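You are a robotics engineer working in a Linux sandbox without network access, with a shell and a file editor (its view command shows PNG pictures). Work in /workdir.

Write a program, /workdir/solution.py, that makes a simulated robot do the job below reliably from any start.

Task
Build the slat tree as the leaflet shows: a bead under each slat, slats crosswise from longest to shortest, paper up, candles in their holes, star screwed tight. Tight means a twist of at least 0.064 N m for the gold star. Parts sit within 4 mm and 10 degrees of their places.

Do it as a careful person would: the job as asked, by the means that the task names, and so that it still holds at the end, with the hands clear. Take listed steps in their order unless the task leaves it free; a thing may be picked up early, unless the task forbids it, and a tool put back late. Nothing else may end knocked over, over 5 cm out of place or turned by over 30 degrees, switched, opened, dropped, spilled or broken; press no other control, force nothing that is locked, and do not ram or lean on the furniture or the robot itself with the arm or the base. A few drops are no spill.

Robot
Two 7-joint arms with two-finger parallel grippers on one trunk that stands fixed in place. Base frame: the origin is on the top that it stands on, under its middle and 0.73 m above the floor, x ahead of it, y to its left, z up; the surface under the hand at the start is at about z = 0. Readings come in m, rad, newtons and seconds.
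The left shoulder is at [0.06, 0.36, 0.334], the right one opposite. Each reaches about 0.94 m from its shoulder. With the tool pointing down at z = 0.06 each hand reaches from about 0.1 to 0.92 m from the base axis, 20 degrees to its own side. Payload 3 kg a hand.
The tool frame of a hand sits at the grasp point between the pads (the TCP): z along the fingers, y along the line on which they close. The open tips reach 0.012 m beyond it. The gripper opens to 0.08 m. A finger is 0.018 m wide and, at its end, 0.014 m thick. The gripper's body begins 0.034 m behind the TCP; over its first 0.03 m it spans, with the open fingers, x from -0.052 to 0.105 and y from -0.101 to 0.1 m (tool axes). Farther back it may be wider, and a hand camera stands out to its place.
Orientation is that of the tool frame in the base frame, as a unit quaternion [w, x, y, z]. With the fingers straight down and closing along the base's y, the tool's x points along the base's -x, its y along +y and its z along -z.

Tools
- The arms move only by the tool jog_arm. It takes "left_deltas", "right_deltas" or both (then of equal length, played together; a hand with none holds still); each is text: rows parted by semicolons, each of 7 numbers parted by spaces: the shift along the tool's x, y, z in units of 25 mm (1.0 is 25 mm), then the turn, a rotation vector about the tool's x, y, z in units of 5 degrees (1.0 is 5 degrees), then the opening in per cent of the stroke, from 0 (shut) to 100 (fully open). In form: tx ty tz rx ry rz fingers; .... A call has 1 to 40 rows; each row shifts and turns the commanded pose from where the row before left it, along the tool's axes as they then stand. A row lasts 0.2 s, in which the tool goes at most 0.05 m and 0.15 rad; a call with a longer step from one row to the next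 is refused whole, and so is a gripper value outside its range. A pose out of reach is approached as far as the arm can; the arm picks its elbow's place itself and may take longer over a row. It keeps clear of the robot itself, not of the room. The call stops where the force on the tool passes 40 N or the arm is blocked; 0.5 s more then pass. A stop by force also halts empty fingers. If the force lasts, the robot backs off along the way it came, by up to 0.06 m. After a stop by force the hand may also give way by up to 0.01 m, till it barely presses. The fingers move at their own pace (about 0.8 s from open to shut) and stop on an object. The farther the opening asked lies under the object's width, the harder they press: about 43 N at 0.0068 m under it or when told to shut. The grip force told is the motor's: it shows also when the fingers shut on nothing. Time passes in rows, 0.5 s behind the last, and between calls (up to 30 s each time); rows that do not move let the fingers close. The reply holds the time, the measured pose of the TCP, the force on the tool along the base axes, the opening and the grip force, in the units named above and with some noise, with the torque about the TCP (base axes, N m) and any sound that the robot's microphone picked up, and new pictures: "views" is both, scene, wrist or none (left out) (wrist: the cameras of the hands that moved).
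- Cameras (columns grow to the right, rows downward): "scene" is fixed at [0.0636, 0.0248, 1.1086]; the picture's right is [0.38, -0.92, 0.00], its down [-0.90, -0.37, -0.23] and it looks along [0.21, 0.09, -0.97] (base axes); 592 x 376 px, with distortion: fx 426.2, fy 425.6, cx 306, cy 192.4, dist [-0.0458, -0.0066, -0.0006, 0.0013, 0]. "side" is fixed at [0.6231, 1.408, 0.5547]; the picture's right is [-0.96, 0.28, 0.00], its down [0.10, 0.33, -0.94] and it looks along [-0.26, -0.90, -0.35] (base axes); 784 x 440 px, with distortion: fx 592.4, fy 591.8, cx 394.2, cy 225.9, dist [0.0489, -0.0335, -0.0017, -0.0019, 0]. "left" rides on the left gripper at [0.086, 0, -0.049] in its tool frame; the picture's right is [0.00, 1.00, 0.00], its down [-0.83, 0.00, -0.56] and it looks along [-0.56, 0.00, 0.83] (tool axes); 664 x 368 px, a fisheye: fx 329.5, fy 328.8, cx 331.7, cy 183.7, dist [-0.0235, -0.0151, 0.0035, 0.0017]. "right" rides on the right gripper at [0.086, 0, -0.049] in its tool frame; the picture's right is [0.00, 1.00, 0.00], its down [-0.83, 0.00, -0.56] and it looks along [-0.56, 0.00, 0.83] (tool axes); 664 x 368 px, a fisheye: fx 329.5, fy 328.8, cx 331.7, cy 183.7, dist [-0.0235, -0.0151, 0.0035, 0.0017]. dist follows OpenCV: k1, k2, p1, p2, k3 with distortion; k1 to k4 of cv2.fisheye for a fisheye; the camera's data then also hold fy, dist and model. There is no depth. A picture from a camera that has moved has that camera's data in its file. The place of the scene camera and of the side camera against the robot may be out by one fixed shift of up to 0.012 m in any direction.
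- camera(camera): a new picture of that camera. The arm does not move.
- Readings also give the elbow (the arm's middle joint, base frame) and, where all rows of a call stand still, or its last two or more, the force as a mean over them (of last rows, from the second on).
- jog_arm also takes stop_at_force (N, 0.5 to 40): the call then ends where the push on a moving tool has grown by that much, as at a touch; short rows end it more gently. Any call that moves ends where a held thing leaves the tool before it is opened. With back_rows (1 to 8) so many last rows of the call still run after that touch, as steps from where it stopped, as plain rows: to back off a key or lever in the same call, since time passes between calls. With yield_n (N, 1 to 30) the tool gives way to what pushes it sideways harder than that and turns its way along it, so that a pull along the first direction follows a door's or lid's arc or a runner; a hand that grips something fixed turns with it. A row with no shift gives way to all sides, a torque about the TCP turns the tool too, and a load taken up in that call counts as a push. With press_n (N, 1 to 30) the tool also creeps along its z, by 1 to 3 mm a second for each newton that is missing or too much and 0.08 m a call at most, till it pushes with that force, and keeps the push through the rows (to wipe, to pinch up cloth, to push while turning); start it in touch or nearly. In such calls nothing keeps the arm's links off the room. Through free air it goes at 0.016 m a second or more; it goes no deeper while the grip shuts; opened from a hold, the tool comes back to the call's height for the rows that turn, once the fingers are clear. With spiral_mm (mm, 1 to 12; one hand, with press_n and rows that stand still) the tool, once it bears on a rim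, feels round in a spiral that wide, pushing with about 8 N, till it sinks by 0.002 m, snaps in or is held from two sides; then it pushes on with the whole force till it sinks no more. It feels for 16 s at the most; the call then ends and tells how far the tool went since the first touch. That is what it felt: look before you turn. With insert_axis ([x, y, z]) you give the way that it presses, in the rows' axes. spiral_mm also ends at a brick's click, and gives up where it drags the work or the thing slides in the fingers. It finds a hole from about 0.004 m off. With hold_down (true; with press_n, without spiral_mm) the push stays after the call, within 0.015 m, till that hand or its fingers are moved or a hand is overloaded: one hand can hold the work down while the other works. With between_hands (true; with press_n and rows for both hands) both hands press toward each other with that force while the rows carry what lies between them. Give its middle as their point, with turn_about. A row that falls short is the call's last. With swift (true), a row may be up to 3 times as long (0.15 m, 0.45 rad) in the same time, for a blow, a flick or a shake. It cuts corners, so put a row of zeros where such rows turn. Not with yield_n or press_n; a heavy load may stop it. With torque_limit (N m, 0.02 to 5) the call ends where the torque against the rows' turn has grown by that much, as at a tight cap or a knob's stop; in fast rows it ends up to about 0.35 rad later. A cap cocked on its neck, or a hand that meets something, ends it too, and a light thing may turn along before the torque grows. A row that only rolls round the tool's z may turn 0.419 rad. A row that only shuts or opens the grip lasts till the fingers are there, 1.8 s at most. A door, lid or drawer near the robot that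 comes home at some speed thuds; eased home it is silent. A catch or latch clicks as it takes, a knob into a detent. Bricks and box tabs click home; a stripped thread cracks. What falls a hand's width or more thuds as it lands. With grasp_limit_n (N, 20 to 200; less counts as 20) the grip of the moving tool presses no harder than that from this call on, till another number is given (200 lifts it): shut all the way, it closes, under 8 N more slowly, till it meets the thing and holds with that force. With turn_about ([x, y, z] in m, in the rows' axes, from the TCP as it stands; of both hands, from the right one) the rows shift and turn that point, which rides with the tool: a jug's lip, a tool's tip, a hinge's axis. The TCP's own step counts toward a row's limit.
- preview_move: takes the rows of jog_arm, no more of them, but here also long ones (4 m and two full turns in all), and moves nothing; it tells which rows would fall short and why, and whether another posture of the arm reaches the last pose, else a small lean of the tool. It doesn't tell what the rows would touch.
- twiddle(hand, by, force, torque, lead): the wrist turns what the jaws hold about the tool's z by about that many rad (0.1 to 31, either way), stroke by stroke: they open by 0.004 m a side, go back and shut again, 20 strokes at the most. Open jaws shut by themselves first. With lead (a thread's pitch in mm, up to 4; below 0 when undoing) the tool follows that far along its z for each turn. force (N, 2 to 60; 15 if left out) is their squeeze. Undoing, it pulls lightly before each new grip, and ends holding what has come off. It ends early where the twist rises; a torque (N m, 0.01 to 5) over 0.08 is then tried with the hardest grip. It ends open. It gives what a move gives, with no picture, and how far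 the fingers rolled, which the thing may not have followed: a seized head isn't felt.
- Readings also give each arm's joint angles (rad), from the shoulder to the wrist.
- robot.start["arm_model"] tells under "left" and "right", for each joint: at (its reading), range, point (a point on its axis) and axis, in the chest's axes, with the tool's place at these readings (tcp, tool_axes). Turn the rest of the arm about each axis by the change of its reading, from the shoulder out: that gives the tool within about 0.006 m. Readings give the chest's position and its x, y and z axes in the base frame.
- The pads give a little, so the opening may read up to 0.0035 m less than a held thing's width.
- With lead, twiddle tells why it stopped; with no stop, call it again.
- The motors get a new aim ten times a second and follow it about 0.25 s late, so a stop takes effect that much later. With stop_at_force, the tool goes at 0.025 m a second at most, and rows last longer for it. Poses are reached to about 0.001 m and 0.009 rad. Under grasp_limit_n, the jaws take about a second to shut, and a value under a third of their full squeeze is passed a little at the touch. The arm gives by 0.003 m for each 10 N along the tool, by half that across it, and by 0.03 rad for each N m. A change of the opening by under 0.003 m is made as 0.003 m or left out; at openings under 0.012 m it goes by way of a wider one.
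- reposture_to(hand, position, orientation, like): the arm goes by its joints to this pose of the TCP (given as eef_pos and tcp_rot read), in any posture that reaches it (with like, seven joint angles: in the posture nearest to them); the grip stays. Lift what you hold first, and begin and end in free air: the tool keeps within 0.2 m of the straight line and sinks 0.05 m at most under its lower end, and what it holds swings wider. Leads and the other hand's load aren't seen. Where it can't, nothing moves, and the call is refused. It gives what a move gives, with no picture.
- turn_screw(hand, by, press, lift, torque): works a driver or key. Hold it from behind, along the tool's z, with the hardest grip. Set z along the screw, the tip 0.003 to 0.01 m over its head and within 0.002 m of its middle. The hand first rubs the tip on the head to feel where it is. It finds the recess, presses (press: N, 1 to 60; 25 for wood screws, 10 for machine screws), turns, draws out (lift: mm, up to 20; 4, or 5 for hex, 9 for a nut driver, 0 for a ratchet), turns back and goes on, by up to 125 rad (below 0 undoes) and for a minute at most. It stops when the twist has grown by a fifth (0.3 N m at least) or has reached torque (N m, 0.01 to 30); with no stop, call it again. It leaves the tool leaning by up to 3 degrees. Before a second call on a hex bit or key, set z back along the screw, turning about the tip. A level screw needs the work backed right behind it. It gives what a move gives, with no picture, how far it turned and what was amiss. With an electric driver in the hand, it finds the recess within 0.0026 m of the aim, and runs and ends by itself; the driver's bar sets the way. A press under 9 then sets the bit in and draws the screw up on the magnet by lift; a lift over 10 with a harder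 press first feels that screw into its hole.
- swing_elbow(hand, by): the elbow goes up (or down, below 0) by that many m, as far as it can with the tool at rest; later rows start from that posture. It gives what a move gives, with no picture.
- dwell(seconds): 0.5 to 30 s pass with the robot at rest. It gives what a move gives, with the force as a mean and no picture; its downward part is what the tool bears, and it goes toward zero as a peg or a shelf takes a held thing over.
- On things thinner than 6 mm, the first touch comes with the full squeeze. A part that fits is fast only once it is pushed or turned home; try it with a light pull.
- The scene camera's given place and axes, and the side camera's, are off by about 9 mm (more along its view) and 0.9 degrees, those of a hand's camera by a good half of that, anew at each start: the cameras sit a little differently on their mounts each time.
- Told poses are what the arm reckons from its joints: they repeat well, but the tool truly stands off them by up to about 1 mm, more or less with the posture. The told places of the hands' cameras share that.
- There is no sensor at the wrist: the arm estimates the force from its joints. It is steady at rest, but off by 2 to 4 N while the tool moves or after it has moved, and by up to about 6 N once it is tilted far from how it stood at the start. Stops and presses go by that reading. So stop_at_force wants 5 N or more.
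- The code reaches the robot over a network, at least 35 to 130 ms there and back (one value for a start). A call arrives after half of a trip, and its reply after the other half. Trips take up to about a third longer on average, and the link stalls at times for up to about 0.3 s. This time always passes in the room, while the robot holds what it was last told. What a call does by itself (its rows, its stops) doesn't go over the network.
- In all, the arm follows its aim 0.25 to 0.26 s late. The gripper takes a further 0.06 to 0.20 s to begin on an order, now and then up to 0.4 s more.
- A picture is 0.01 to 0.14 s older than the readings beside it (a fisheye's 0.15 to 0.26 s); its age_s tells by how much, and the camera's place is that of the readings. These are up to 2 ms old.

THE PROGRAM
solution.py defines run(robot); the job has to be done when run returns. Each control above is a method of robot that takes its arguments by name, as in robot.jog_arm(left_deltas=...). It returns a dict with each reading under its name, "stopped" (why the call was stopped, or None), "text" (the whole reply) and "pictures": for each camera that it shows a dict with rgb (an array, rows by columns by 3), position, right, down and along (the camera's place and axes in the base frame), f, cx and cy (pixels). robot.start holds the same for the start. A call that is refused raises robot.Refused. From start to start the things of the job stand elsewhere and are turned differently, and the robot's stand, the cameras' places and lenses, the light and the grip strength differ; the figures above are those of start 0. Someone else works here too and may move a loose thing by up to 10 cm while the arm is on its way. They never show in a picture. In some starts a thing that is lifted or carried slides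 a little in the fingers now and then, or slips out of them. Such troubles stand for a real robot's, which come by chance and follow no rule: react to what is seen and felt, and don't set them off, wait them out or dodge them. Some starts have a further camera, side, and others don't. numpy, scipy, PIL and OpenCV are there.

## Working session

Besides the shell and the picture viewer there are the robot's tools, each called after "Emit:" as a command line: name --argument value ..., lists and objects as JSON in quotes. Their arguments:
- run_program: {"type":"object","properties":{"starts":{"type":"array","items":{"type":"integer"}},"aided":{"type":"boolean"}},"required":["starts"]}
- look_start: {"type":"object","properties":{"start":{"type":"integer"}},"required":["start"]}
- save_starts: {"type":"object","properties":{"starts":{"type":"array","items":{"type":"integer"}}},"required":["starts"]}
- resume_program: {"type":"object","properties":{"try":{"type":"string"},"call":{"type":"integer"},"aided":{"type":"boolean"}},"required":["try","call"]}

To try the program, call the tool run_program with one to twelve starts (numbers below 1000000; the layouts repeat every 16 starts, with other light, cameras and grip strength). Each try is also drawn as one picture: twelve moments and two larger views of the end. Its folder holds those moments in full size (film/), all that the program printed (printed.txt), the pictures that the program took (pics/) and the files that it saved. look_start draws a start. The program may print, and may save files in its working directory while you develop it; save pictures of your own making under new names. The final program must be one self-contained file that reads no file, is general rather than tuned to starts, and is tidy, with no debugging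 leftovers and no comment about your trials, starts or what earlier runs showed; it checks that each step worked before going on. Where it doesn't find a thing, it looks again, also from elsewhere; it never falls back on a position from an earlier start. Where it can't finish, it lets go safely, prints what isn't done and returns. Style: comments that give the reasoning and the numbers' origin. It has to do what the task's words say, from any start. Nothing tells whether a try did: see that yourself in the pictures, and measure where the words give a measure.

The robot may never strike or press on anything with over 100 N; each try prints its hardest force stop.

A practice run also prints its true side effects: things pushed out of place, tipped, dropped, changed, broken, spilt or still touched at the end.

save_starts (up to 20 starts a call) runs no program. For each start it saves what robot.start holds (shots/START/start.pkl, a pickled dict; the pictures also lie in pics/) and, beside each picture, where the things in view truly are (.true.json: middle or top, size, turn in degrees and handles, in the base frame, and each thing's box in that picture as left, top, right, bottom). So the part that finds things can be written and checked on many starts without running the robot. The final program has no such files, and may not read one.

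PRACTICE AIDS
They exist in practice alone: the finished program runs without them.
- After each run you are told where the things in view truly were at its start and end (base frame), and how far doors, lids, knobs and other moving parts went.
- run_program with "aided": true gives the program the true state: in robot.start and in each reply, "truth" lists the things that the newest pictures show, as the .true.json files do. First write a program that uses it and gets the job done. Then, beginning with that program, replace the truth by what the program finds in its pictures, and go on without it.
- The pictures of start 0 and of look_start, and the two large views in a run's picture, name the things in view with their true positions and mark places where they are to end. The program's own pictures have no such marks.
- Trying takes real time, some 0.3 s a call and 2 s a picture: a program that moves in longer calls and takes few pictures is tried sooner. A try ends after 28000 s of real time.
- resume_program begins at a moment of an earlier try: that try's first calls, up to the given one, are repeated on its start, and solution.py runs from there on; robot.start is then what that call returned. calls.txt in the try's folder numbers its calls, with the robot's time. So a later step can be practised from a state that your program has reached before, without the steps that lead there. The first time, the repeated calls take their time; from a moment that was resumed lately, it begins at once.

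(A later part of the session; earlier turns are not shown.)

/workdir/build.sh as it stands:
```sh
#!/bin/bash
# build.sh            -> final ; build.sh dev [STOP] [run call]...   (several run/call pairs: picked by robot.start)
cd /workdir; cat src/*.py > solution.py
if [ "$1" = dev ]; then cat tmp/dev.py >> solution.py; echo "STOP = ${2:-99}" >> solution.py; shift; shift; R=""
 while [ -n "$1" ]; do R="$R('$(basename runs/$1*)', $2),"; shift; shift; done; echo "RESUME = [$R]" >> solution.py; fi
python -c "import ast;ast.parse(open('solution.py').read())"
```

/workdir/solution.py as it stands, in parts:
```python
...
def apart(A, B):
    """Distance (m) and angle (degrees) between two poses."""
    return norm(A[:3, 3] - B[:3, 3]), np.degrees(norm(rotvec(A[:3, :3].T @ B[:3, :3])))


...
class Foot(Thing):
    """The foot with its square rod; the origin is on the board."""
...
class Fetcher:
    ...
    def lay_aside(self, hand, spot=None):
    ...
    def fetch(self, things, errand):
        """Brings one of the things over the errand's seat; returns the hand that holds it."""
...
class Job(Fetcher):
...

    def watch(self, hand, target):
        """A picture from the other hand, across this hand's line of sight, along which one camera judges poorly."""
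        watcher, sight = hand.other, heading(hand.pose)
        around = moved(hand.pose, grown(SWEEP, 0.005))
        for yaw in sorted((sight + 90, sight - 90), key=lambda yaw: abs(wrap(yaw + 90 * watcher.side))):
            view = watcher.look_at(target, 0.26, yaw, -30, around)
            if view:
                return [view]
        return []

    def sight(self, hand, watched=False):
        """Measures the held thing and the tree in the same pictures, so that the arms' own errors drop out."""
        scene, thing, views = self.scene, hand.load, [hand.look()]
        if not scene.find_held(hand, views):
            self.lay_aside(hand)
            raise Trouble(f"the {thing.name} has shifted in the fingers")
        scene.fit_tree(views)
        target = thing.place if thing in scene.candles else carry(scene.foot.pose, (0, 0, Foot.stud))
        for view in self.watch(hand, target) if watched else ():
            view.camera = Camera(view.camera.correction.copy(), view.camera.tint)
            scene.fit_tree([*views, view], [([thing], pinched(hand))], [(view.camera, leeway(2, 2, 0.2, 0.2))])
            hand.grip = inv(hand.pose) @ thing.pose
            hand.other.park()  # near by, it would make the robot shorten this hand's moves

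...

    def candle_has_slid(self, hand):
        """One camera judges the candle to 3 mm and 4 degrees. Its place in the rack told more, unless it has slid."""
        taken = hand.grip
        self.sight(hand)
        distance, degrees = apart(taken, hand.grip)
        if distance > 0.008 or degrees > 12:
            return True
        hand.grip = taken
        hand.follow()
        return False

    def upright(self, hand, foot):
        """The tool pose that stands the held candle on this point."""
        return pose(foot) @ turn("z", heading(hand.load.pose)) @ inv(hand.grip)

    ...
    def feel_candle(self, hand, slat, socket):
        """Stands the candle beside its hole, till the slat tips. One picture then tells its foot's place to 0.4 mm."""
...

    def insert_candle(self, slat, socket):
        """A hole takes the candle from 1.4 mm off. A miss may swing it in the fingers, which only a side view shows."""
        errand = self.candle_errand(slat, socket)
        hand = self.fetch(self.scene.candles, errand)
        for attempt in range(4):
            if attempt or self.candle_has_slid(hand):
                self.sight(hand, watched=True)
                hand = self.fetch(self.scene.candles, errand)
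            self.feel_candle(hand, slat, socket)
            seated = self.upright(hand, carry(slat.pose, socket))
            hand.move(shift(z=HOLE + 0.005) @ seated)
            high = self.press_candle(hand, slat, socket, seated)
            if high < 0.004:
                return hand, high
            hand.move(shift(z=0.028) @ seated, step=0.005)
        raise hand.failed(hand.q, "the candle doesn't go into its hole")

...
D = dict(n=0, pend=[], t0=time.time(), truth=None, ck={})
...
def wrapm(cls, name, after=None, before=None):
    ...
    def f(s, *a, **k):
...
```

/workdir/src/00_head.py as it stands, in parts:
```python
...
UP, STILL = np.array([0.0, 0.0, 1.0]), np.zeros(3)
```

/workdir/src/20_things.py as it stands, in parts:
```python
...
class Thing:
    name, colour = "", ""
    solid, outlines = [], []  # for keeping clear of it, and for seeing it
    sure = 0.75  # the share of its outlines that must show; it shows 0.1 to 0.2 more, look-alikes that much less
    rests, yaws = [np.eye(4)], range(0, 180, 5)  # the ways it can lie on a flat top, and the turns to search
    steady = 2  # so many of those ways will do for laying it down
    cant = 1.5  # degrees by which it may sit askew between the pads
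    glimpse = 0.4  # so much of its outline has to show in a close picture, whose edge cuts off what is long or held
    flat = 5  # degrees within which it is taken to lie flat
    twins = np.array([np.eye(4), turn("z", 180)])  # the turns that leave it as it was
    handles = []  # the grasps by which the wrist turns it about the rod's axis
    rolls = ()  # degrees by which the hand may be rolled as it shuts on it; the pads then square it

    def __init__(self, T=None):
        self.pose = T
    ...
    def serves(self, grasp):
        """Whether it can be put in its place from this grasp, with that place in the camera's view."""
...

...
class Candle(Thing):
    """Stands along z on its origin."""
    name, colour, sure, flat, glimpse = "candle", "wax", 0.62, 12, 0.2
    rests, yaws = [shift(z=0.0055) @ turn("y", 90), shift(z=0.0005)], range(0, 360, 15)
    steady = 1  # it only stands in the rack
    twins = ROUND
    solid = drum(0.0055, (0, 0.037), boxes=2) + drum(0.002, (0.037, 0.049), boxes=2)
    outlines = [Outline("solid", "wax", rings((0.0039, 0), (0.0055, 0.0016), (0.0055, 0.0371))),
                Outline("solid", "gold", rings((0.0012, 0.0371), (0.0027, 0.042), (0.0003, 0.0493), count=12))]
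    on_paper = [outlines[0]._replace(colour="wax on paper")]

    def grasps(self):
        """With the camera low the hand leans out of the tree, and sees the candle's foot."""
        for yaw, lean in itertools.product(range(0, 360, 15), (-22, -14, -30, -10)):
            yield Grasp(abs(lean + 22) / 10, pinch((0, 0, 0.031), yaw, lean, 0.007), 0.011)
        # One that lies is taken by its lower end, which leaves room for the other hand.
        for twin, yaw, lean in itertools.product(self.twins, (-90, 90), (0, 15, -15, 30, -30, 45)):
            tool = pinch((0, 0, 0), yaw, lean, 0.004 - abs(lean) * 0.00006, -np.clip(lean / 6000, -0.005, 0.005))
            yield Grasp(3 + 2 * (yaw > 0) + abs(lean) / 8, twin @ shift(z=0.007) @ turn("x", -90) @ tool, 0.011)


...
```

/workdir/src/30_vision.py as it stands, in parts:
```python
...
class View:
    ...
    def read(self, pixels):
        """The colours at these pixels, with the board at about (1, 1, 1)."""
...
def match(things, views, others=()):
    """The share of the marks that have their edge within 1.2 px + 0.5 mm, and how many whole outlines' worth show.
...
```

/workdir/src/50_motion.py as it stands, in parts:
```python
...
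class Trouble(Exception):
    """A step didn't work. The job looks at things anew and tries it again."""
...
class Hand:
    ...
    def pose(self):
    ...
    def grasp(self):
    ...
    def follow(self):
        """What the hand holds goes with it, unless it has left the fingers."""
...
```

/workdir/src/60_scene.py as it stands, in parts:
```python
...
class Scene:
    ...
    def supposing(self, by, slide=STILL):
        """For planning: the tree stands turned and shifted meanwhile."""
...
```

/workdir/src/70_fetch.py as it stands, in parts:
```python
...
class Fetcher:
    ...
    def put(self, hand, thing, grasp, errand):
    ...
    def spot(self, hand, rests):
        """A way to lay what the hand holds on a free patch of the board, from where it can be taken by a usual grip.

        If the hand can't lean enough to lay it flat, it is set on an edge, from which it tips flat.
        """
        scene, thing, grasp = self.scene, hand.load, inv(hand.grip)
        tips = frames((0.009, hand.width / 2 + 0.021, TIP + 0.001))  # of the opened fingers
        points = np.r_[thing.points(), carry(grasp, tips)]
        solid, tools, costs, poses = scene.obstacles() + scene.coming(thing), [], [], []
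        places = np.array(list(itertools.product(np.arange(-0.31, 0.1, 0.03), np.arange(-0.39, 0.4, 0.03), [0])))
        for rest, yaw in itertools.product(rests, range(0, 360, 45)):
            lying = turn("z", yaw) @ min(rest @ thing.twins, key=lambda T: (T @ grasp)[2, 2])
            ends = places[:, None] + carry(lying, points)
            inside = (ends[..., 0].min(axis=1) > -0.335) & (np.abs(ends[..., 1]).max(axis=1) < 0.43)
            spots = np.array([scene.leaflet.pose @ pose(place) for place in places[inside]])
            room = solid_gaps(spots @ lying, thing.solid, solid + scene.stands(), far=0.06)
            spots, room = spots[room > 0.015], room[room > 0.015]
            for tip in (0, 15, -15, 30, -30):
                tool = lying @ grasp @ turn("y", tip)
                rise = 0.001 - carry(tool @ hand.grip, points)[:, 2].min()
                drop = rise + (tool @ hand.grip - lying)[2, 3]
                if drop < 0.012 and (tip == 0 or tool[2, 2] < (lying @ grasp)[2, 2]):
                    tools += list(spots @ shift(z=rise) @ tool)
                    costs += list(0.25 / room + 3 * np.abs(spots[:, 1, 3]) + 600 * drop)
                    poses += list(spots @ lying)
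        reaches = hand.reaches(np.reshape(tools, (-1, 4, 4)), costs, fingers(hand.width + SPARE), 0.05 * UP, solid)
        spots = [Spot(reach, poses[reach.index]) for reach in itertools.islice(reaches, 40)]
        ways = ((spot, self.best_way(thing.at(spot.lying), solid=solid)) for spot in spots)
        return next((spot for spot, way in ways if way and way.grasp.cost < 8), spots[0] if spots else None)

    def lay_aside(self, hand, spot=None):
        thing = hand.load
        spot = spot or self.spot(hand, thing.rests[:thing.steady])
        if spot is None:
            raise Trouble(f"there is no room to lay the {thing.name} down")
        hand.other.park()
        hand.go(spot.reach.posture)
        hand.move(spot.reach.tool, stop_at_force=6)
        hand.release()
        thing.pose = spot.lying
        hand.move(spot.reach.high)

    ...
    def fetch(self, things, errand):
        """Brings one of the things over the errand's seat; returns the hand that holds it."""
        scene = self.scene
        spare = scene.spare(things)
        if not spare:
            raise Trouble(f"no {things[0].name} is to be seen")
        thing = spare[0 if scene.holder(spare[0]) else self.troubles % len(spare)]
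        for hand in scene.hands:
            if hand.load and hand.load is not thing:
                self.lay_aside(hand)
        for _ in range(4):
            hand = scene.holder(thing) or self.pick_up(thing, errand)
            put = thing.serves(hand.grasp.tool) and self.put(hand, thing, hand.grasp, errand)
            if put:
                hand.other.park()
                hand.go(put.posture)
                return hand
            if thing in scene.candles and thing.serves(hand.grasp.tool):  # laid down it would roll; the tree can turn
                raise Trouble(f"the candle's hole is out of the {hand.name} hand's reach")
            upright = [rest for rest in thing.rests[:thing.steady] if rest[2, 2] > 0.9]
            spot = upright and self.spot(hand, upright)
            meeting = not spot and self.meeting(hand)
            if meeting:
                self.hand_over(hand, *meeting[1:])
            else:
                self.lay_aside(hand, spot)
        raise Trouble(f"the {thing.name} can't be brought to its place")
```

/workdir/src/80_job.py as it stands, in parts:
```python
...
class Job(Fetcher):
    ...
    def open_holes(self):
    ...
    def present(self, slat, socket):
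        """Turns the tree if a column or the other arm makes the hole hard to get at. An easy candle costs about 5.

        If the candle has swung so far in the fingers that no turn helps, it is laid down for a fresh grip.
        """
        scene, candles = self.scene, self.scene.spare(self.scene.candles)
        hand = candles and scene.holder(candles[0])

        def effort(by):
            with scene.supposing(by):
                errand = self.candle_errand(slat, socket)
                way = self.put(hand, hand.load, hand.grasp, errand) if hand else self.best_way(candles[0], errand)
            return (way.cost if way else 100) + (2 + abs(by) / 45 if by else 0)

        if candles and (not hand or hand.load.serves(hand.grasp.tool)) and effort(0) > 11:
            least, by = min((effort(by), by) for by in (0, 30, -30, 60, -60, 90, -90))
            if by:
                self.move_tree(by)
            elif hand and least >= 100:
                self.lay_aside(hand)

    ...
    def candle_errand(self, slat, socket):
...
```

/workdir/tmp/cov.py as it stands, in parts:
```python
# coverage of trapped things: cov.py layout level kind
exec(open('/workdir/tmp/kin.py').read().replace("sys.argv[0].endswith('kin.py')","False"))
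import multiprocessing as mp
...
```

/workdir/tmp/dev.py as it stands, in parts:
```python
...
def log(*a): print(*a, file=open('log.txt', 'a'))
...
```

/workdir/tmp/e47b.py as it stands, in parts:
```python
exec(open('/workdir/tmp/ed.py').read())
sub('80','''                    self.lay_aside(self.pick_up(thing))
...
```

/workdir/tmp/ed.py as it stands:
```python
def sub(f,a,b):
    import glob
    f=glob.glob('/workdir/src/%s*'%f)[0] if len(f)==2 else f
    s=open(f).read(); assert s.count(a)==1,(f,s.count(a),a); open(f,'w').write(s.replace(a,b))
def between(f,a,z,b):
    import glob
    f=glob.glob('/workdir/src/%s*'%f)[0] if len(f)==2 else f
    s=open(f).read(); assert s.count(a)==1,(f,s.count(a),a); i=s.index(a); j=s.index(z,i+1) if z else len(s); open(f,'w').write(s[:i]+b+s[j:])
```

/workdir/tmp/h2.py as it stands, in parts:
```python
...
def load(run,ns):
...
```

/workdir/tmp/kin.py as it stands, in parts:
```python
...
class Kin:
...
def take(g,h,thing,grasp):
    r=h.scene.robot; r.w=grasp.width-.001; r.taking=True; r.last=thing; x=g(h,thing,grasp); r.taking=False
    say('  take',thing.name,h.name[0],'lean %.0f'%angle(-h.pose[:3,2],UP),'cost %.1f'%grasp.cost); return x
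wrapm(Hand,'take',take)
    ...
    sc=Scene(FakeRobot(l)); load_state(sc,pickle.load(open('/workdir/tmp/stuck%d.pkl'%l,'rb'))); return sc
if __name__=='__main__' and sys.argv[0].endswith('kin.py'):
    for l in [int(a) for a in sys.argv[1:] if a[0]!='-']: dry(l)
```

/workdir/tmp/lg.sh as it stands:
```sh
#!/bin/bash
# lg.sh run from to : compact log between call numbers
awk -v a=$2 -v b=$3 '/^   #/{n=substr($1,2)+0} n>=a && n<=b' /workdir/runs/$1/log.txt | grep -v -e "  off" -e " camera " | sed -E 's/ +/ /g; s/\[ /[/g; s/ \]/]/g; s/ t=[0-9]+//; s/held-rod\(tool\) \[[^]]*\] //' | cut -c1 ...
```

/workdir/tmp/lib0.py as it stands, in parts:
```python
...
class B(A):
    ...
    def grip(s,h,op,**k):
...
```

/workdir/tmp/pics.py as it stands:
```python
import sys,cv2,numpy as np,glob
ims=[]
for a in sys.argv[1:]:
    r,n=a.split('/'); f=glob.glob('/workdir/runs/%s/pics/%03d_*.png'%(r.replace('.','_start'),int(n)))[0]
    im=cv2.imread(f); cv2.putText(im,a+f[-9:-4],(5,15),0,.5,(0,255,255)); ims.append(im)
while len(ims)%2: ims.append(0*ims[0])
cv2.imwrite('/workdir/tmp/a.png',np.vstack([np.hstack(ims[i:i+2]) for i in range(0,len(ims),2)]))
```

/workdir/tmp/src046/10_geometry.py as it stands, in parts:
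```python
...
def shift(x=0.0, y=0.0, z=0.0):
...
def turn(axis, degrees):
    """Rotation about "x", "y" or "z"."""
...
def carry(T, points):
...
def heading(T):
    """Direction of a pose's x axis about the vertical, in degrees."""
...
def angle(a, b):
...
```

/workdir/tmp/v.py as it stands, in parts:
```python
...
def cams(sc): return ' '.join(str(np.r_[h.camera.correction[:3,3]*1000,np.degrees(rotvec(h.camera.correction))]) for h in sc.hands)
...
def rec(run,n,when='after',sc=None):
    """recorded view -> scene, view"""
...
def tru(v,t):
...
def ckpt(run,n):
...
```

```bash
cd /workdir && cat > tmp/e48.py <<'E'
exec(open('/workdir/tmp/ed.py').read())
sub('20','''    steady = 2  # so many of those ways will do for laying it down
''','')
sub('20','''    steady = 1  # it only stands in the rack
''','')
sub('70','''self.spot(hand, thing.rests[:thing.steady])''','''self.spot(hand, thing.rests)''')
sub('70','''3 * np.abs(spots[:, 1, 3]) + 600 * drop)''','''3 * np.abs(spots[:, 1, 3]) + 600 * drop + abs(tip) / 4)''')
between('70','''            if thing in scene.candles and thing.serves(''','''            meeting = not spot''','''            slender = thing in scene.candles  # it may roll or topple when put down
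            if slender and thing.serves(hand.grasp.tool):  # turning the tree comes first
                raise Trouble(f"the candle's hole is out of the {hand.name} hand's reach")
            spot = not slender and self.spot(hand, [rest for rest in thing.rests if rest[2, 2] > 0.9])
''')
sub('80','''that no turn helps, it is laid down for a fresh grip.''','''that no turn helps, it is put down for a fresh grip.''')
E
python tmp/e48.py; grep -n steady src/*.py; awk 'length>120' src/*.py; cat > tmp/k5.py <<'E'
# swung candle: where can it be put down?
exec(open('/workdir/tmp/kin.py').read().replace("sys.argv[0].endswith('kin.py')","False"))
for swing in (0,-10,-20,-30,-45,-60,15,30):
    sc=ckpt('048_start321',559); sc.readings=dict(sc.readings); sc.robot=Kin(sc); job=Job(sc); job.pressed=set(sc.lit); h=sc.hands[0]
    h.grip=turn('y',swing)@h.grip; h.follow(); t=time.time(); s=job.spot(h,h.load.rests)
    slat,socket=job.open_holes()[0]; P=[]
    for by in (0,30,-30,60,-60,90,-90):
        with sc.supposing(by): p=job.put(h,h.load,h.grasp,job.candle_errand(slat,socket)); P.append('%.0f'%p.cost if p else '-')
    print(swing,'lean %.0f'%angle(h.grip[:3,2],-UP),h.load.serves(h.grasp.tool),P,s and ('cost %.1f'%s.reach.cost,'rest tilt %.0f'%angle(s.lying[:3,2],UP),'held tilt %.0f'%angle((s.reach.tool@h.grip)[:3,2],UP),s.lying[:3,3]*1000),'%.0fs'%(time.time()-t))
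E
python tmp/k5.py
```

```text
src/50_motion.py:69:        """The TCP reads a steady millimetre off from where the camera's told place puts it.
0 lean 2 True ['-', '-', '-', '-', '-', '-', '-'] ('cost 5.7', 'rest tilt 0', 'held tilt 0', array([519.03, -18.78,   9.25])) 2s
-10 lean 8 True ['-', '-', '-', '-', '-', '-', '-'] ('cost 5.6', 'rest tilt 0', 'held tilt 0', array([519.03, -18.78,   9.25])) 3s
-20 lean 18 True ['-', '-', '-', '-', '-', '-', '-'] ('cost 5.7', 'rest tilt 0', 'held tilt 0', array([549.03, -18.74,   9.2 ])) 2s
-30 lean 28 True ['-', '-', '-', '-', '-', '-', '-'] ('cost 5.6', 'rest tilt 0', 'held tilt 0', array([549.03, -18.74,   9.2 ])) 2s
-45 lean 43 False ['3', '-', '2', '3', '2', '2', '5'] ('cost 5.8', 'rest tilt 0', 'held tilt 0', array([549.03, -18.74,   9.2 ])) 2s
-60 lean 58 False ['-', '-', '2', '4', '2', '2', '3'] ('cost 6.9', 'rest tilt 0', 'held tilt 0', array([609.03, -18.64,   9.09])) 2s
15 lean 17 True ['-', '-', '-', '-', '-', '-', '-'] ('cost 5.7', 'rest tilt 0', 'held tilt 0', array([489.03, -18.83,   9.3 ])) 2s
30 lean 32 True ['-', '-', '-', '-', '-', '-', '-'] ('cost 6.5', 'rest tilt 0', 'held tilt 0', array([489.03, -18.83,   9.3 ])) 2s
```

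```bash
cd /workdir && cat tmp/show2.py; python - <<'E'
exec(open('/workdir/tmp/v.py').read())
for n in (497,501,507,510,514,520,526,529,532):
    for w in ('before','after'):
        sc,v=rec('048_start321',n,w); h=sc.hands[0]; t=tru(v,h.load)
        print(n,w,'grip lean %.1f'%np.degrees(np.arctan2(h.grip[0,2],-h.grip[2,2])),h.grip[:3,3]*1000,'hand lean %.1f'%angle(h.pose[:3,2],-UP),'tilt %.1f'%angle(h.load.pose[:3,2],UP),t and t[1]['tilt'])
E
python tmp/show2.py 048.321/514:candle 048.321/532:candle 048.321/510:candle 048.321/529:candle
```

```text
# show2.py run/n[:thing-name-part] ... : crops round held thing or named thing
exec(open('/workdir/tmp/v.py').read())
ims=[]
for a in sys.argv[1:]:
    a,_,what=a.partition(':'); run,n=a.split('/'); b='b' in n
    sc,v=rec(run.replace('.','_start'),int(n.strip('b')),'before' if b else 'after')
    if what:
        aim=carry(v.hand.pose,(0,0,.05)); T=[min([t for t in sc.known() if what in t.name],key=lambda t:norm(t.place-aim))]
        if 'F' in n: pass
        ims.append(draw(v,T,sc.known(),z=3,crop=(440,330)))
    else: ims.append(cv2.resize(draw(v,sc.known()[1:],sc.known(),z=1.5),(660,366),interpolation=cv2.INTER_AREA))
sheet(ims,min(len(ims),3 if what else 2))
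497 before grip lean -21.9 [12.33  0.   34.13] hand lean 21.7 tilt 0.2 1
497 after grip lean -21.9 [12.33  0.   34.13] hand lean 21.7 tilt 0.2 1
501 before grip lean -21.9 [12.33  0.   34.13] hand lean 21.8 tilt 0.2 1
501 after grip lean -21.9 [11.48 -0.29 33.96] hand lean 21.8 tilt 0.2 1
507 before grip lean -21.9 [13.89 -0.29 32.98] hand lean 22.2 tilt 0.3 3
507 after grip lean -21.9 [13.89 -0.29 32.98] hand lean 22.2 tilt 0.3 3
510 before grip lean -21.9 [13.89 -0.29 32.98] hand lean 22.2 tilt 0.3 3
510 after grip lean -22.2 [ 8.6  -0.05 35.6 ] hand lean 22.2 tilt 0.4 3
514 before grip lean -22.2 [ 8.6  -0.05 35.6 ] hand lean 22.2 tilt 0.4 3
514 after grip lean -20.3 [ 8.85  0.02 35.39] hand lean 22.2 tilt 1.9 3
520 before grip lean -20.3 [ 8.85  0.02 35.39] hand lean 20.3 tilt 0.1 2
520 after grip lean -20.3 [10.12 -0.33 33.4 ] hand lean 20.3 tilt 0.1 2
526 before grip lean -20.3 [12.56 -0.33 32.5 ] hand lean 20.4 tilt 0.0 6
526 after grip lean -20.3 [12.56 -0.33 32.5 ] hand lean 20.4 tilt 0.0 6
529 before grip lean -20.3 [12.56 -0.33 32.5 ] hand lean 20.4 tilt 0.2 6
529 after grip lean -13.0 [ 6.59  0.15 34.95] hand lean 20.4 tilt 7.4 6
532 before grip lean -13.0 [ 6.59  0.15 34.95] hand lean 20.4 tilt 7.4 6
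532 after grip lean -2.3 [ 8.62  0.15 32.  ] hand lean 20.4 tilt 18.1 6
```

View /workdir/tmp/a.png

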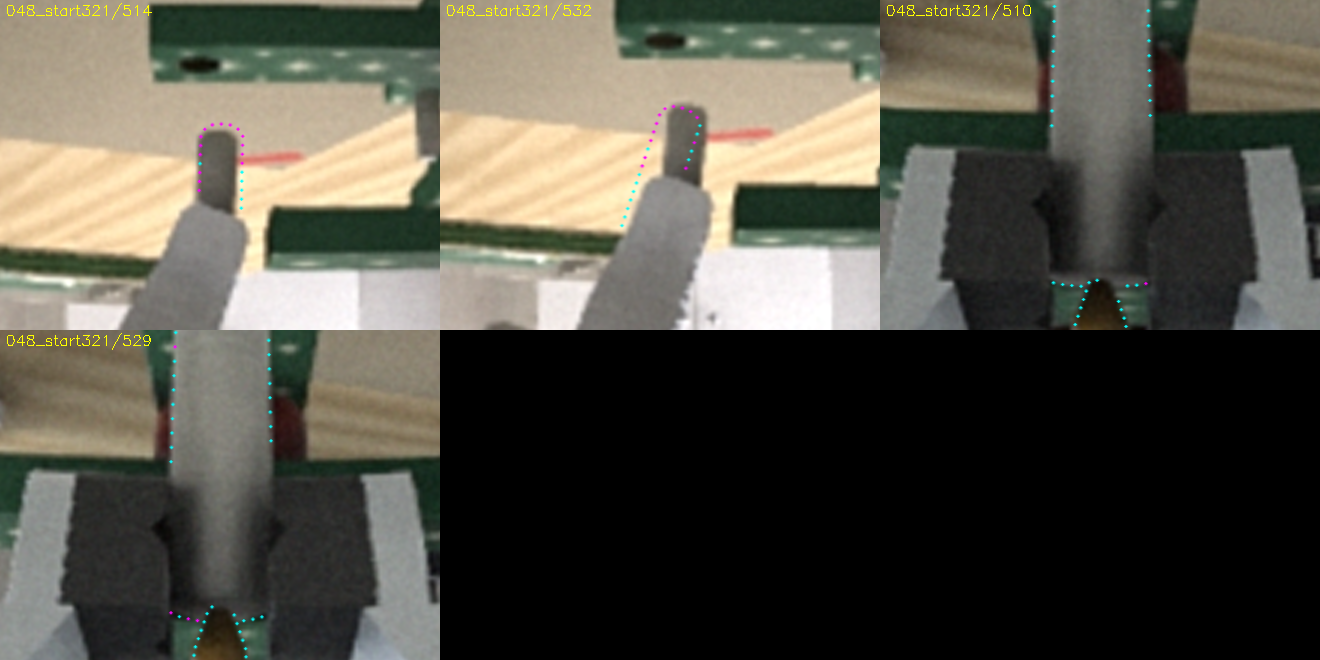

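```bash
cd /workdir && cat > tmp/g1.py <<'E'
# watched candle sights
exec(open('/workdir/tmp/v.py').read())
import re
def pairs():
    out=[]
    for f in sorted(glob.glob('/workdir/runs/0[34]*_start*/log.txt')):
        run=f.split('/')[-2]; cams=[]; last=''
        for l in open(f):
            m=re.match(r'   #(\d+) camera',l)
            if m: cams.append(int(m.group(1)))
            m=re.match(r'     fit (\S+)',l)
            if m: last=m.group(1)
            if l.startswith('     tree 2 ') and 'held-rod' in l and last=='candle' and os.path.exists('/workdir/runs/%s/v%04d.pkl'%(run,cams[-1])): out.append((run,cams[-2],cams[-1]))
    return out
import os
if __name__=='__main__':
  for run,a,b in pairs():
    row=[]
    for n,w in ((a,'before'),(a,'after'),(b,'after')):
        sc,v=rec(run,n,w); h=next((h for h in sc.hands if h.load),None)
        if not h: break
        _,va=rec(run,a,w); t=tru(va,h.load); R=turn('z',heading(h.pose))[:3,:3]
        row.append('%5.1f (%5.1f) %s'%(angle(h.load.pose[:3,2],UP),(h.load.pose[:3,2]@R)[0]*57.3,t and ((carry(h.load.pose,(0,0,.0245))-t[1]['centre'])@R*1000).round(1)))
    print(run,a,b,'true',t and t[1]['tilt'],' | '.join(row))
E
python tmp/g1.py; sed -n 1,60p tmp/v.py
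```

```text
import glob,pickle,json,time,sys
exec(''.join(open(f).read() for f in sorted(glob.glob('/workdir/src/*.py'))))
np.set_printoptions(precision=2,suppress=True,linewidth=200)
class FakeRobot:
    class Refused(Exception): pass
    def __init__(s,layout=0): s.start=pickle.load(open('/workdir/shots/%d/start.pkl'%layout,'rb'))
_p=FakeRobot().start
MOUNT=inv(pose(_p['left_eef_pos'],Rotation.from_quat(np.roll(_p['left_tcp_rot'],-1)).as_matrix()))@pose(_p['pictures']['left']['position'],Rotation.from_matrix(np.array([_p['pictures']['left'][k] for k in('right','down','along')]).T).as_matrix())
def loadview(sc,f,gap=.08):
    d=pickle.load(open(f,'rb')); (k,p),=d['pictures'].items(); h=sc.hands[k=='right']
    C=pose(p['position'],Rotation.from_matrix(np.array([p['right'],p['down'],p['along']]).T).as_matrix())
    T=C@inv(MOUNT); r={}
    for hh,TT,q in ((h,T,h.arm.postures(T[None])[0][0,0]),(h.other,h.other.arm.tools(h.other.rest[None])[0],h.other.rest)):
        r.update({hh.name+'_eef_pos':TT[:3,3],hh.name+'_tcp_rot':np.roll(Rotation.from_matrix(TT[:3,:3]).as_quat(),1),hh.name+'_finger_gap':gap,hh.name+'_joint angles':q})
    sc.readings=r; v=h.view(p); v.rgb=p['rgb']; v.d=d; v.name=f.split('/')[-1][:-4]; v.hand=h; return v
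def draw(view,things,others=(),z=2,crop=None):
    im=cv2.resize(view.rgb[:,:,::-1],None,fx=z,fy=z,interpolation=cv2.INTER_CUBIC); P=[]
    for t in things:
        m=marks(t,view,others); o=edges(m,view,4); ok=np.abs(o)<1.2+.0005*norm(m.slopes,axis=1); P+=list(m.pixels)
        for p,g in zip(m.pixels,ok): cv2.circle(im,tuple(((p+.5)*z*16-8).astype(int)),16,(255,255,0) if g else (255,0,255),-1,cv2.LINE_AA,4)
    if crop:
        c=(np.min(P,0)+np.max(P,0))/2*z if P else np.array([300,200])*z; im=cv2.getRectSubPix(im,crop,tuple(map(float,c)))
    cv2.putText(im,view.name,(5,15),0,.5,(0,255,255)); return im
def sheet(ims,cols,out='/workdir/tmp/a.png'):
    while len(ims)%cols: ims.append(0*ims[0])
    cv2.imwrite(out,np.vstack([np.hstack(ims[i:i+cols]) for i in range(0,len(ims),cols)]))
def truth(layout):
    seen={}
    for f in glob.glob(f'/workdir/shots/{layout}/pics/*.true.json'):
        for t in json.load(open(f))['things']: seen[(t['name'],tuple(t.get('centre',t.get('top',[]))))]=t
    return list(seen.values())
NAMES={'longest':0,'extra long':1,'long':2,'medium':3,'short':4,'shortest':5}
def truethings(layout):
    B,S,C=[],[],[]
    for t in truth(layout):
        c=np.array(t['centre']); n=t['name']
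        if 'bead' in n: x=Bead(pose(c)); B.append(x)
        elif 'slat' in n: x=Slat(t['size'][0],pose(c)@turn('z',t['yaw'])); S.append(x)
        elif 'candle' in n: x=Candle(pose(c-[0,0,.0245])); C.append(x)
        x.true=t
    return B,sorted(S,key=lambda s:-s.length),sorted(C,key=lambda s:-s.place[1])
def survey(s):
    sc=Scene(FakeRobot(s%16)); return sc,{n:loadview(sc,f'/workdir/runs/026_start{s}/{n}.pkl') for n in 'L0 R0 L1 L2 L3 L4 R1 R2 R3 R4'.split()}
def cams(sc): return ' '.join(str(np.r_[h.camera.correction[:3,3]*1000,np.degrees(rotvec(h.camera.correction))]) for h in sc.hands)
def residuals(t,views,others,reach=4):
    R=[]
    for v in views:
        m=marks(t,v,others); o=edges(m,v,reach); P=carry(inv(t.pose),m.points); n=unit(m.slopes)@t.pose[:3,:3]
        R.append(np.c_[P*1000,n,o,o/norm(m.slopes,axis=1)*1000,m.weights.sum(1)>1])
    return np.concatenate(R)
def rep(name,R,**sel):
    print(name,*['| %s n%d f%.2f %.2fpx %.2fmm sd%.2f'%(k,m.sum(),np.isfinite(R[m,6]).mean(),np.nanmedian(R[m,6]),np.nanmedian(R[m,7]),1.48*np.nanmedian(np.abs(R[m,6]-np.nanmedian(R[m,6])))) for k,m in sel.items() if m.sum()>3])
def close(f,gap=.044):
    sc=Scene(FakeRobot(0)); w=pickle.load(open('/workdir/tmp/W.pkl','rb'))[0]
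    for h,c in zip(sc.hands,w['cal']): h.camera.correction[:]=c
    v=loadview(sc,f'/workdir/runs/{f[:3]}_start0/{f[4:]}.pkl',gap); T=[]
    for n,p in v.d.get('things',[]):
        T.append(Slat(int(n.split()[0])/1000,p) if 'slat' in n else dict(bead=Bead,foot=Foot,rack=Rack,candle=Candle,star=Star)[n](p))
    return v,T
def rect(v,T,xs,ys,z,res=.0001):Traceback (most recent call last):
  File "/workdir/tmp/g1.py", line 20, in <module>
    sc,v=rec(run,n,w); h=next((h for h in sc.hands if h.load),None)
         ~~~^^^^^^^^^
  File "<string>", line 90, in rec
  File "<string>", line 10, in load_state
TypeError: 'float' object is not subscriptable
```

```bash
cd /workdir && sed -i "s#runs/0\[34\]\*_start#runs/04*_start#" tmp/g1.py && python - <<'E'
s=open('/workdir/tmp/g1.py').read()
s=s.replace("  for run,a,b in pairs():\n    row=[]\n","  for run,a,b in pairs():\n    row=[]\n    try: rec(run,a)\n    except Exception: continue\n")
open('/workdir/tmp/g1.py','w').write(s)
E
python tmp/g1.py; ls -d runs/*/log.txt | wc -l; df -h /workdir | tail -1
```

```text
045_start321 510 514 true 6   0.1 (  0.1) [ 3.3  1.1 -0.1] |   4.0 (  4.0) [-1.8  1.1  0.3] |   3.7 (  3.7) [-2.   1.1  0.1]
045_start333 439 442 true 7   0.4 (  0.3) [ 2.9  0.9 -1.1] |   6.2 (  6.2) [ 2.2 -0.  -0.2] |   7.6 (  7.6) [ 3.1 -0.  -0.3]
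048_start321 510 514 true 3   0.3 (  0.3) [3.2 0.7 0.2] |   0.4 ( -0.0) [-2.8  0.4 -0.3] |   1.9 (  1.9) [-1.7  0.3 -0.3]
048_start321 529 532 true 6   0.2 (  0.1) [3.8 1.4 0.5] |   7.4 (  7.3) [ 0.1  0.8 -0. ] |  18.1 ( 17.8) [7.5 0.7 1.1]
106
/dev/vda        252G  9.3G   72G  12% /
```

```bash
cd /workdir && for r in 402 405; do ls runs/046_start$r/pics/*.png | xargs -n1 basename | sed 's/.png//;s/_left/L/;s/_right/R/' | tail -n +55 | head -75 | tr '\n' ' '; echo; done
```

```text
334L 340L 347R 355R 359R 365R 369R 373R 382R 387R 392R 396R 400R 410R 414R 419R 423R 432L 440L 444L 450L 453L 456R 461L 464L 467L 470L 475R 478R 483R 486R 491L 494L 497L 500L 506R 509R 513R 516R 521L 524L 527L 531L 536R 539R 543R 546R 551L 554L 558L 561L 566R 569R 573R 576R 581L 584L 588L 591L 596R 599R 603R 606R 611L 614L 618L 621L 626R 629R 633R 636R 641L 644L 647L 651L 
343L 349L 355L 364L 371L 377R 386R 390R 395R 398R 402R 406R 416R 420R 425R 428R 432R 437R 446R 450R 455R 460R 468L 476L 480L 487L 490L 493R 497L 500L 503L 506L 512R 515R 519R 522R 527R 534R 540L 544L 547L 553L 556L 559R 563L 566L 570L 573L 578R 581R 585R 588R 593L 596L 600L 603L 608R 611R 615R 618R 623L 626L 630L 633L 638R 641R 645R 648R 653L 656L 660L 663L 668R 671R 675R 
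```

```bash
cd /workdir && python tmp/pics.py 046.402/453 046.402/456 046.405/490 046.405/493 046.405/556 046.405/559
```

```text
(no output)
```

View /workdir/tmp/a.png

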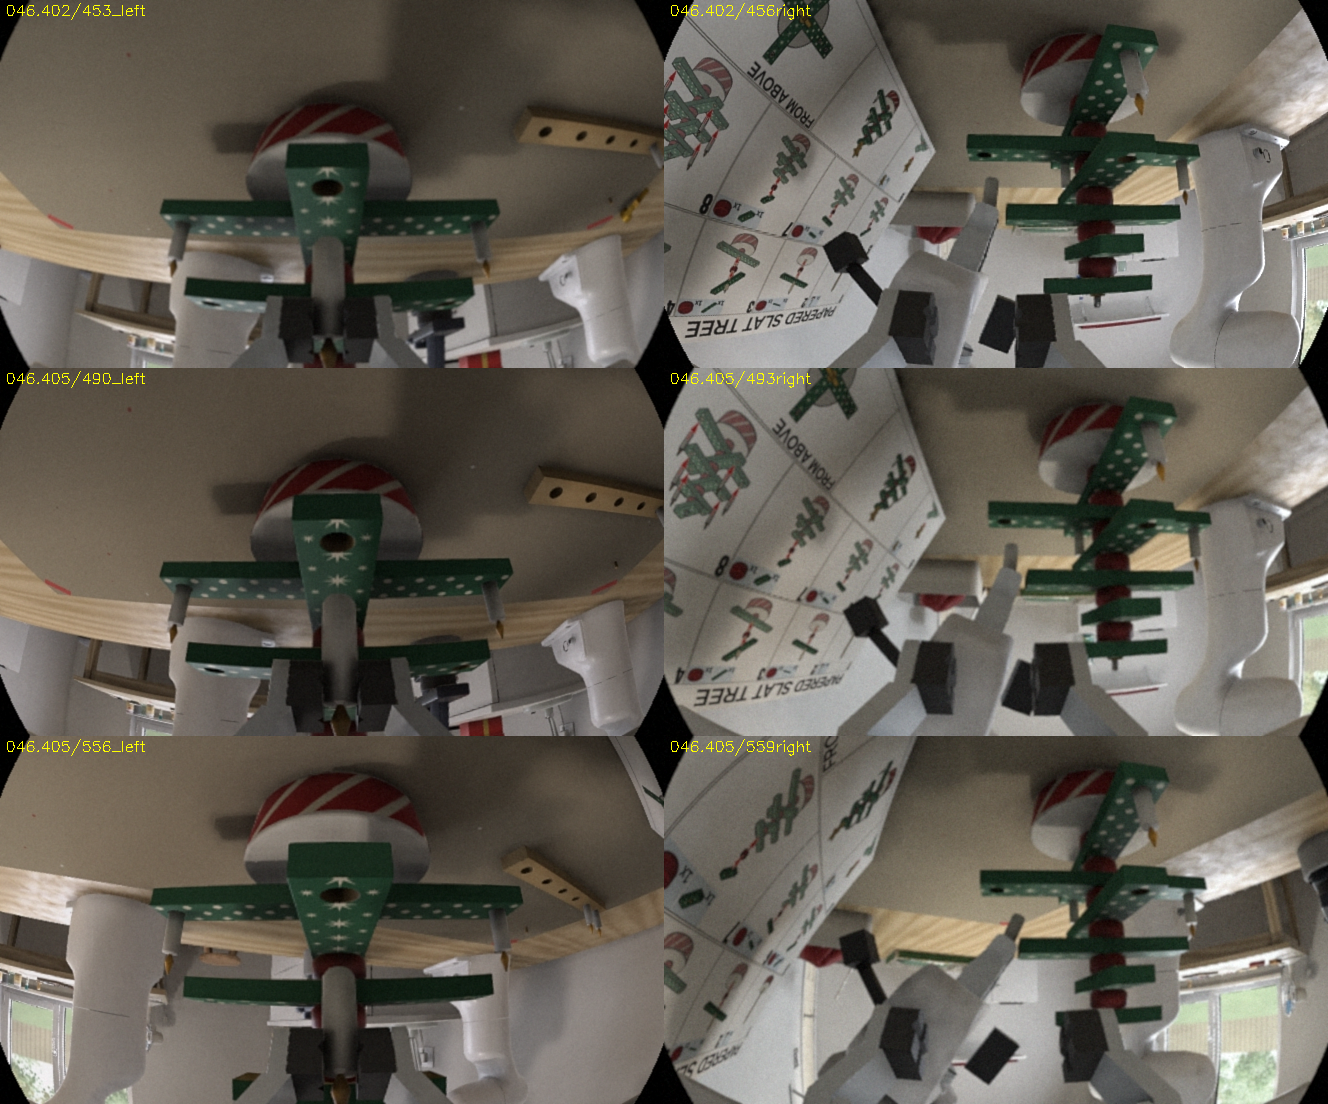

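```bash
cd /workdir && cat > tmp/k6.py <<'E'
exec(open('/workdir/tmp/kin.py').read().replace("sys.argv[0].endswith('kin.py')","False"))
for run,n in (('048_start321',497),):
  for swing in (0,-4,-7,-10,-13,-16,5,10,15):
    sc,v=rec(run,n,'after'); sc.readings=dict(sc.readings); sc.robot=Kin(sc); job=Job(sc); job.pressed=set(sc.lit); h=sc.hands[0]
    h.grip=shift(z=.005)@turn('y',-swing)@shift(z=-.005)@h.grip; h.follow()
    slat,socket=job.open_holes()[0]; P=[]
    for by in (0,30,-30,60,-60,90,-90):
        with sc.supposing(by): p=job.put(h,h.load,h.grasp,job.candle_errand(slat,socket)); P.append('%.0f'%p.cost if p else '-')
    print(swing,'lean %.0f'%np.degrees(np.arctan2(h.grip[0,2],-h.grip[2,2])),h.grip[:3,3]*1000,P)
E
python tmp/k6.py; tmp/lg.sh 045_start333 436 458 150 | grep -v "^       off"
```

```text
0 lean -22 [12.33  0.   34.13] ['2', '2', '2', '2', '3', '3', '-']
-4 lean -26 [14.33  0.   33.2 ] ['2', '2', '2', '2', '3', '3', '-']
-7 lean -29 [15.79  0.   32.41] ['2', '3', '2', '2', '3', '3', '-']
-10 lean -32 [17.2   0.   31.54] ['2', '-', '2', '2', '3', '3', '-']
-13 lean -35 [18.57  0.   30.61] ['2', '-', '2', '2', '3', '3', '-']
-16 lean -38 [19.88  0.   29.6 ] ['3', '-', '2', '2', '3', '3', '-']
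5 lean -17 [ 9.74  0.   35.09] ['3', '3', '3', '3', '4', '5', '-']
10 lean -12 [ 7.09  0.   35.82] ['-', '-', '-', '-', '-', '-', '-']
15 lean -7 [ 4.37  0.   36.32] ['-', '-', '-', '-', '-', '-', '-']
 fit 200 mm slat True 0.97/0.45 [359.4 180.2 93.2] h0.6 ERR [0.4 0.2 -0.8] tilt 7/7 yaw -0.4
 pressed 9.5
 #437 jog_ l [445.8 179.5 152.3] F [1.7 -2. -2.1] Tz -0.13 gap 10.0 
 fit candle True 0.84/0.57 [442.5 180. 117.4] h45.9 ERR [2.2 0. -0.2] tilt 6/7
 tree 1 0.78/0.19 [360.2 180. 9.5] h0.7 tilt 0.02 grip [10. 0.3 33.2]
 #440 repo r [444.4 27.6 206.8] F [-1.5 1.7 1.1] Tz -0.05 gap 24.1 
 tree 2 0.85/0.73 [360. 180.2 9.6] h0.9 tilt 0.03 grip [10.3 0.3 33.1]
 #443 repo r [400.3 -330. 540.5] F [2.1 3.5 -2.5] Tz 0.10 gap 24.1 
 #444 repo l [446.3 181.3 152.5] F [0.3 -1. -1.5] Tz 0.00 gap 10.0 
 #445 jog_ l [444.9 173.2 138.9] F [0.8 0.1 0.1] Tz 0.19 gap 10.0 
 #446 jog_ l [445.9 173.5 129.3] F [-1.1 -0.1 0.] Tz 0.20 gap 10.0 
 fit 200 mm slat True 0.94/0.44 [359.2 180.4 93.3] h0.4 ERR [0.2 0.4 0.3] tilt 3/4 yaw -0.6
 #449 jog_ l [445.2 173.5 138.7] F [-0.3 -0.1 -1.1] Tz -0.12 gap 10.0 
 felt foot [-2.6 -0.2 -0.2] hole [-0.5 0.2 0.9]
 #450 jog_ l [446.9 180.6 139.9] F [0.4 -1.7 -1.] Tz -0.04 gap 10.0 
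 #451 jog_ l [447.8 180.4 124.1] F [1.1 -0.9 -1.4] Tz -0.12 gap 10.0 stop_=12 
 fit 200 mm slat True 0.96/0.33 [358.7 180.3 93.3] h0.4 ERR [-0.3 0.3 0.3] tilt 0/0 yaw 0.4
 pressed -0.3
 #454 jog_ l [447.8 180.4 124.4] F [0. -1.1 -0.6] Tz -0.08 gap 24.1 
 #455 jog_ l [447.3 180.3 154.4] F [-1.2 -0.7 -2.4] Tz -0.08 gap 24.1 stop_=20 
 tree 1 0.84/0.17 [360.1 179.9 9.5] h1.1 tilt 0.01 
 fit candle True 0.94/0.77 [447.1 181. 87.3] h0.6 ERR [1.4 0. -0.2] tilt 1/2
STEP 12 4 call 457 real 2002 cpu 132
 way candle 1.4s right cost 4.6 grasp 0.0 lean 23 yaw -134
 way candle 1.0s right cost 4.6 grasp 0.0 lean 23 yaw -134
 #458 repo l [268.3 632.5 400.7] F [0.3 -0.7 -1.1] Tz -0.16 gap 24.1 
```

```bash
cd /workdir && cat > tmp/e48b.py <<'E'
exec(open('/workdir/tmp/ed.py').read())
between('80','''    def candle_has_slid(''','''    def upright(''','')
between('80','''    def insert_candle(''','''            self.feel_candle(hand, slat, socket)''','''    def insert_candle(self, slat, socket):
        """A hole takes the candle from 1.4 mm off. A miss swings it in the fingers by some degrees."""
        errand = self.candle_errand(slat, socket)
        hand = self.fetch(self.scene.candles, errand)
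        for attempt in range(4):
            taken = hand.grip
            self.sight(hand)
            distance, degrees = apart(taken, hand.grip)
            if attempt or distance > 0.008 or degrees > 12:
                hand = self.fetch(self.scene.candles, errand)
            else:  # it hasn't slid; and its place before the grip told more than this picture's 3 mm and 4 degrees
                hand.grip = taken
                hand.follow()
''')
sub('80','''    def watch(self, hand, target):
        """A picture from the other hand, across this hand's line of sight, along which one camera judges poorly."""
        watcher, sight = hand.other, heading(hand.pose)
''','''    def watch(self, hand):
        """The rod's top from the other hand, across this hand's line of sight, along which one camera judges poorly."""
        watcher, sight, target = hand.other, heading(hand.pose), carry(self.scene.foot.pose, (0, 0, Foot.stud))
''')
sub('80','''        target = thing.place if thing in scene.candles else carry(scene.foot.pose, (0, 0, Foot.stud))
        for view in self.watch(hand, target) if watched else ():''','''        for view in self.watch(hand) if watched else ():''')
E
python tmp/e48b.py; awk 'length>120' src/*.py; ./build.sh dev 18 045_start321 481 && cat >> solution.py <<'E'
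def _force(s, r, dt, hand, slat, socket):
    D['forced'] = D.get('forced', 0) + 1
    if D['forced'] <= 2 or D['forced'] == 5:
        off = carry(turn('z', heading(hand.pose)), (0.0026 if D['forced'] <= 2 else -0.003, 0, 0)); hand.grip = pose(hand.pose[:3, :3].T @ off) @ hand.grip; log('  FORCED')
wrapm(Job, 'feel_candle', _force)
def _pres(s, *a):
    h = next((h for h in s.scene.hands if h.load), None)
    if h and not D.get('laid'): D['laid'] = 1; log('  FORCED LAY', angle(h.grip[:3, 2], -UP)); s.lay_aside(h)
wrapm(Job, 'present', before=_pres)
def _ins(s, *a, **k):
    if D.get('forced') == 2 and not D.get('laid') and not D.get('t'): D['t'] = 1; raise Trouble('forced')
wrapm(Job, 'feel_candle', before=_ins)
E
```

```text
(no output)
```

Emit:
resume_program --try "045_start321" --call 481 --aided true

```text
start 321: the program ran to its end; ended at 1290 s after 209 calls; force stops 0; side effects: none; picture: runs/049_start321/film.png
truly, at the start (base frame, m): red spacer bead middle [0.339, -0.104, 0.017], turned -111.0 degrees; longest tree slat middle [0.374, 0.55, 0.015], turned -90.0 degrees; red spacer bead middle [0.446, -0.081, 0.017], turned 14.0 degrees; extra long tree slat middle [0.23, 0.497, 0.015], turned -85.0 degrees; red spacer bead middle [0.258, -0.166, 0.014], turned -37.0 degrees; long tree slat middle [0.439, 0.54, 0.015], turned -90.0 degrees; red spacer bead middle [0.209, -0.006, 0.017], turned -136.0 degrees; medium tree slat middle [0.309, 0.52, 0.015], turned -90.0 degrees; red spacer bead middle [0.206, 0.085, 0.017], turned 97.0 degrees; short tree slat middle [0.478, 0.159, 0.015], turned 64.0 degrees; red spacer bead middle [0.284, 0.086, 0.017], turned -31.0 degrees; shortest tree slat middle [0.572, 0.535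, 0.015], turned -158.0 degrees; wooden peg candle middle [0.404, 0.12, 0.034], turned -90.0 degrees; wooden peg candle middle [0.404, 0.078, 0.034], turned -90.0 degrees; wooden peg candle middle [0.404, 0.036, 0.034], turned -90.0 degrees; wooden peg candle middle [0.404, -0.006, 0.034], turned -90.0 degrees
truly, at the end (base frame, m): red spacer bead middle [0.359, 0.281, 0.16], turned -74.0 degrees; longest tree slat middle [0.359, 0.281, 0.066], turned -121.0 degrees; red spacer bead middle [0.359, 0.282, 0.133], turned -35.0 degrees; extra long tree slat middle [0.359, 0.281, 0.093], turned 150.0 degrees; red spacer bead middle [0.359, 0.281, 0.187], turned 107.0 degrees; long tree slat middle [0.359, 0.281, 0.119], turned -122.0 degrees; red spacer bead middle [0.358, 0.282, 0.079], turned 111.0 degrees; medium tree slat middle [0.359, 0.281, 0.146], turned 149.0 degrees; red spacer bead middle [0.358, 0.28, 0.106], turned 18.0 degrees; short tree slat middle [0.359, 0.281, 0.173], turned 59.0 degrees; red spacer bead middle [0.359, 0.281, 0.052], turned -104.0 degrees; shortest tree slat middle [0.359, 0.281, 0.2], turned -31.0 degrees; wooden peg candle middle [0.307, 0.193, 0.086], turned -97.0 degrees; wooden peg candle middle [0.411, 0.369, 0.086], turned 19.0 degrees; wooden peg candle middle [0.284, 0.325, 0.115], turned 20.0 degrees; wooden peg candle middle [0.435, 0.237, 0.113], turned -147.0 degrees
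Looking again: the candle's hole is out of the left hand's reach
```

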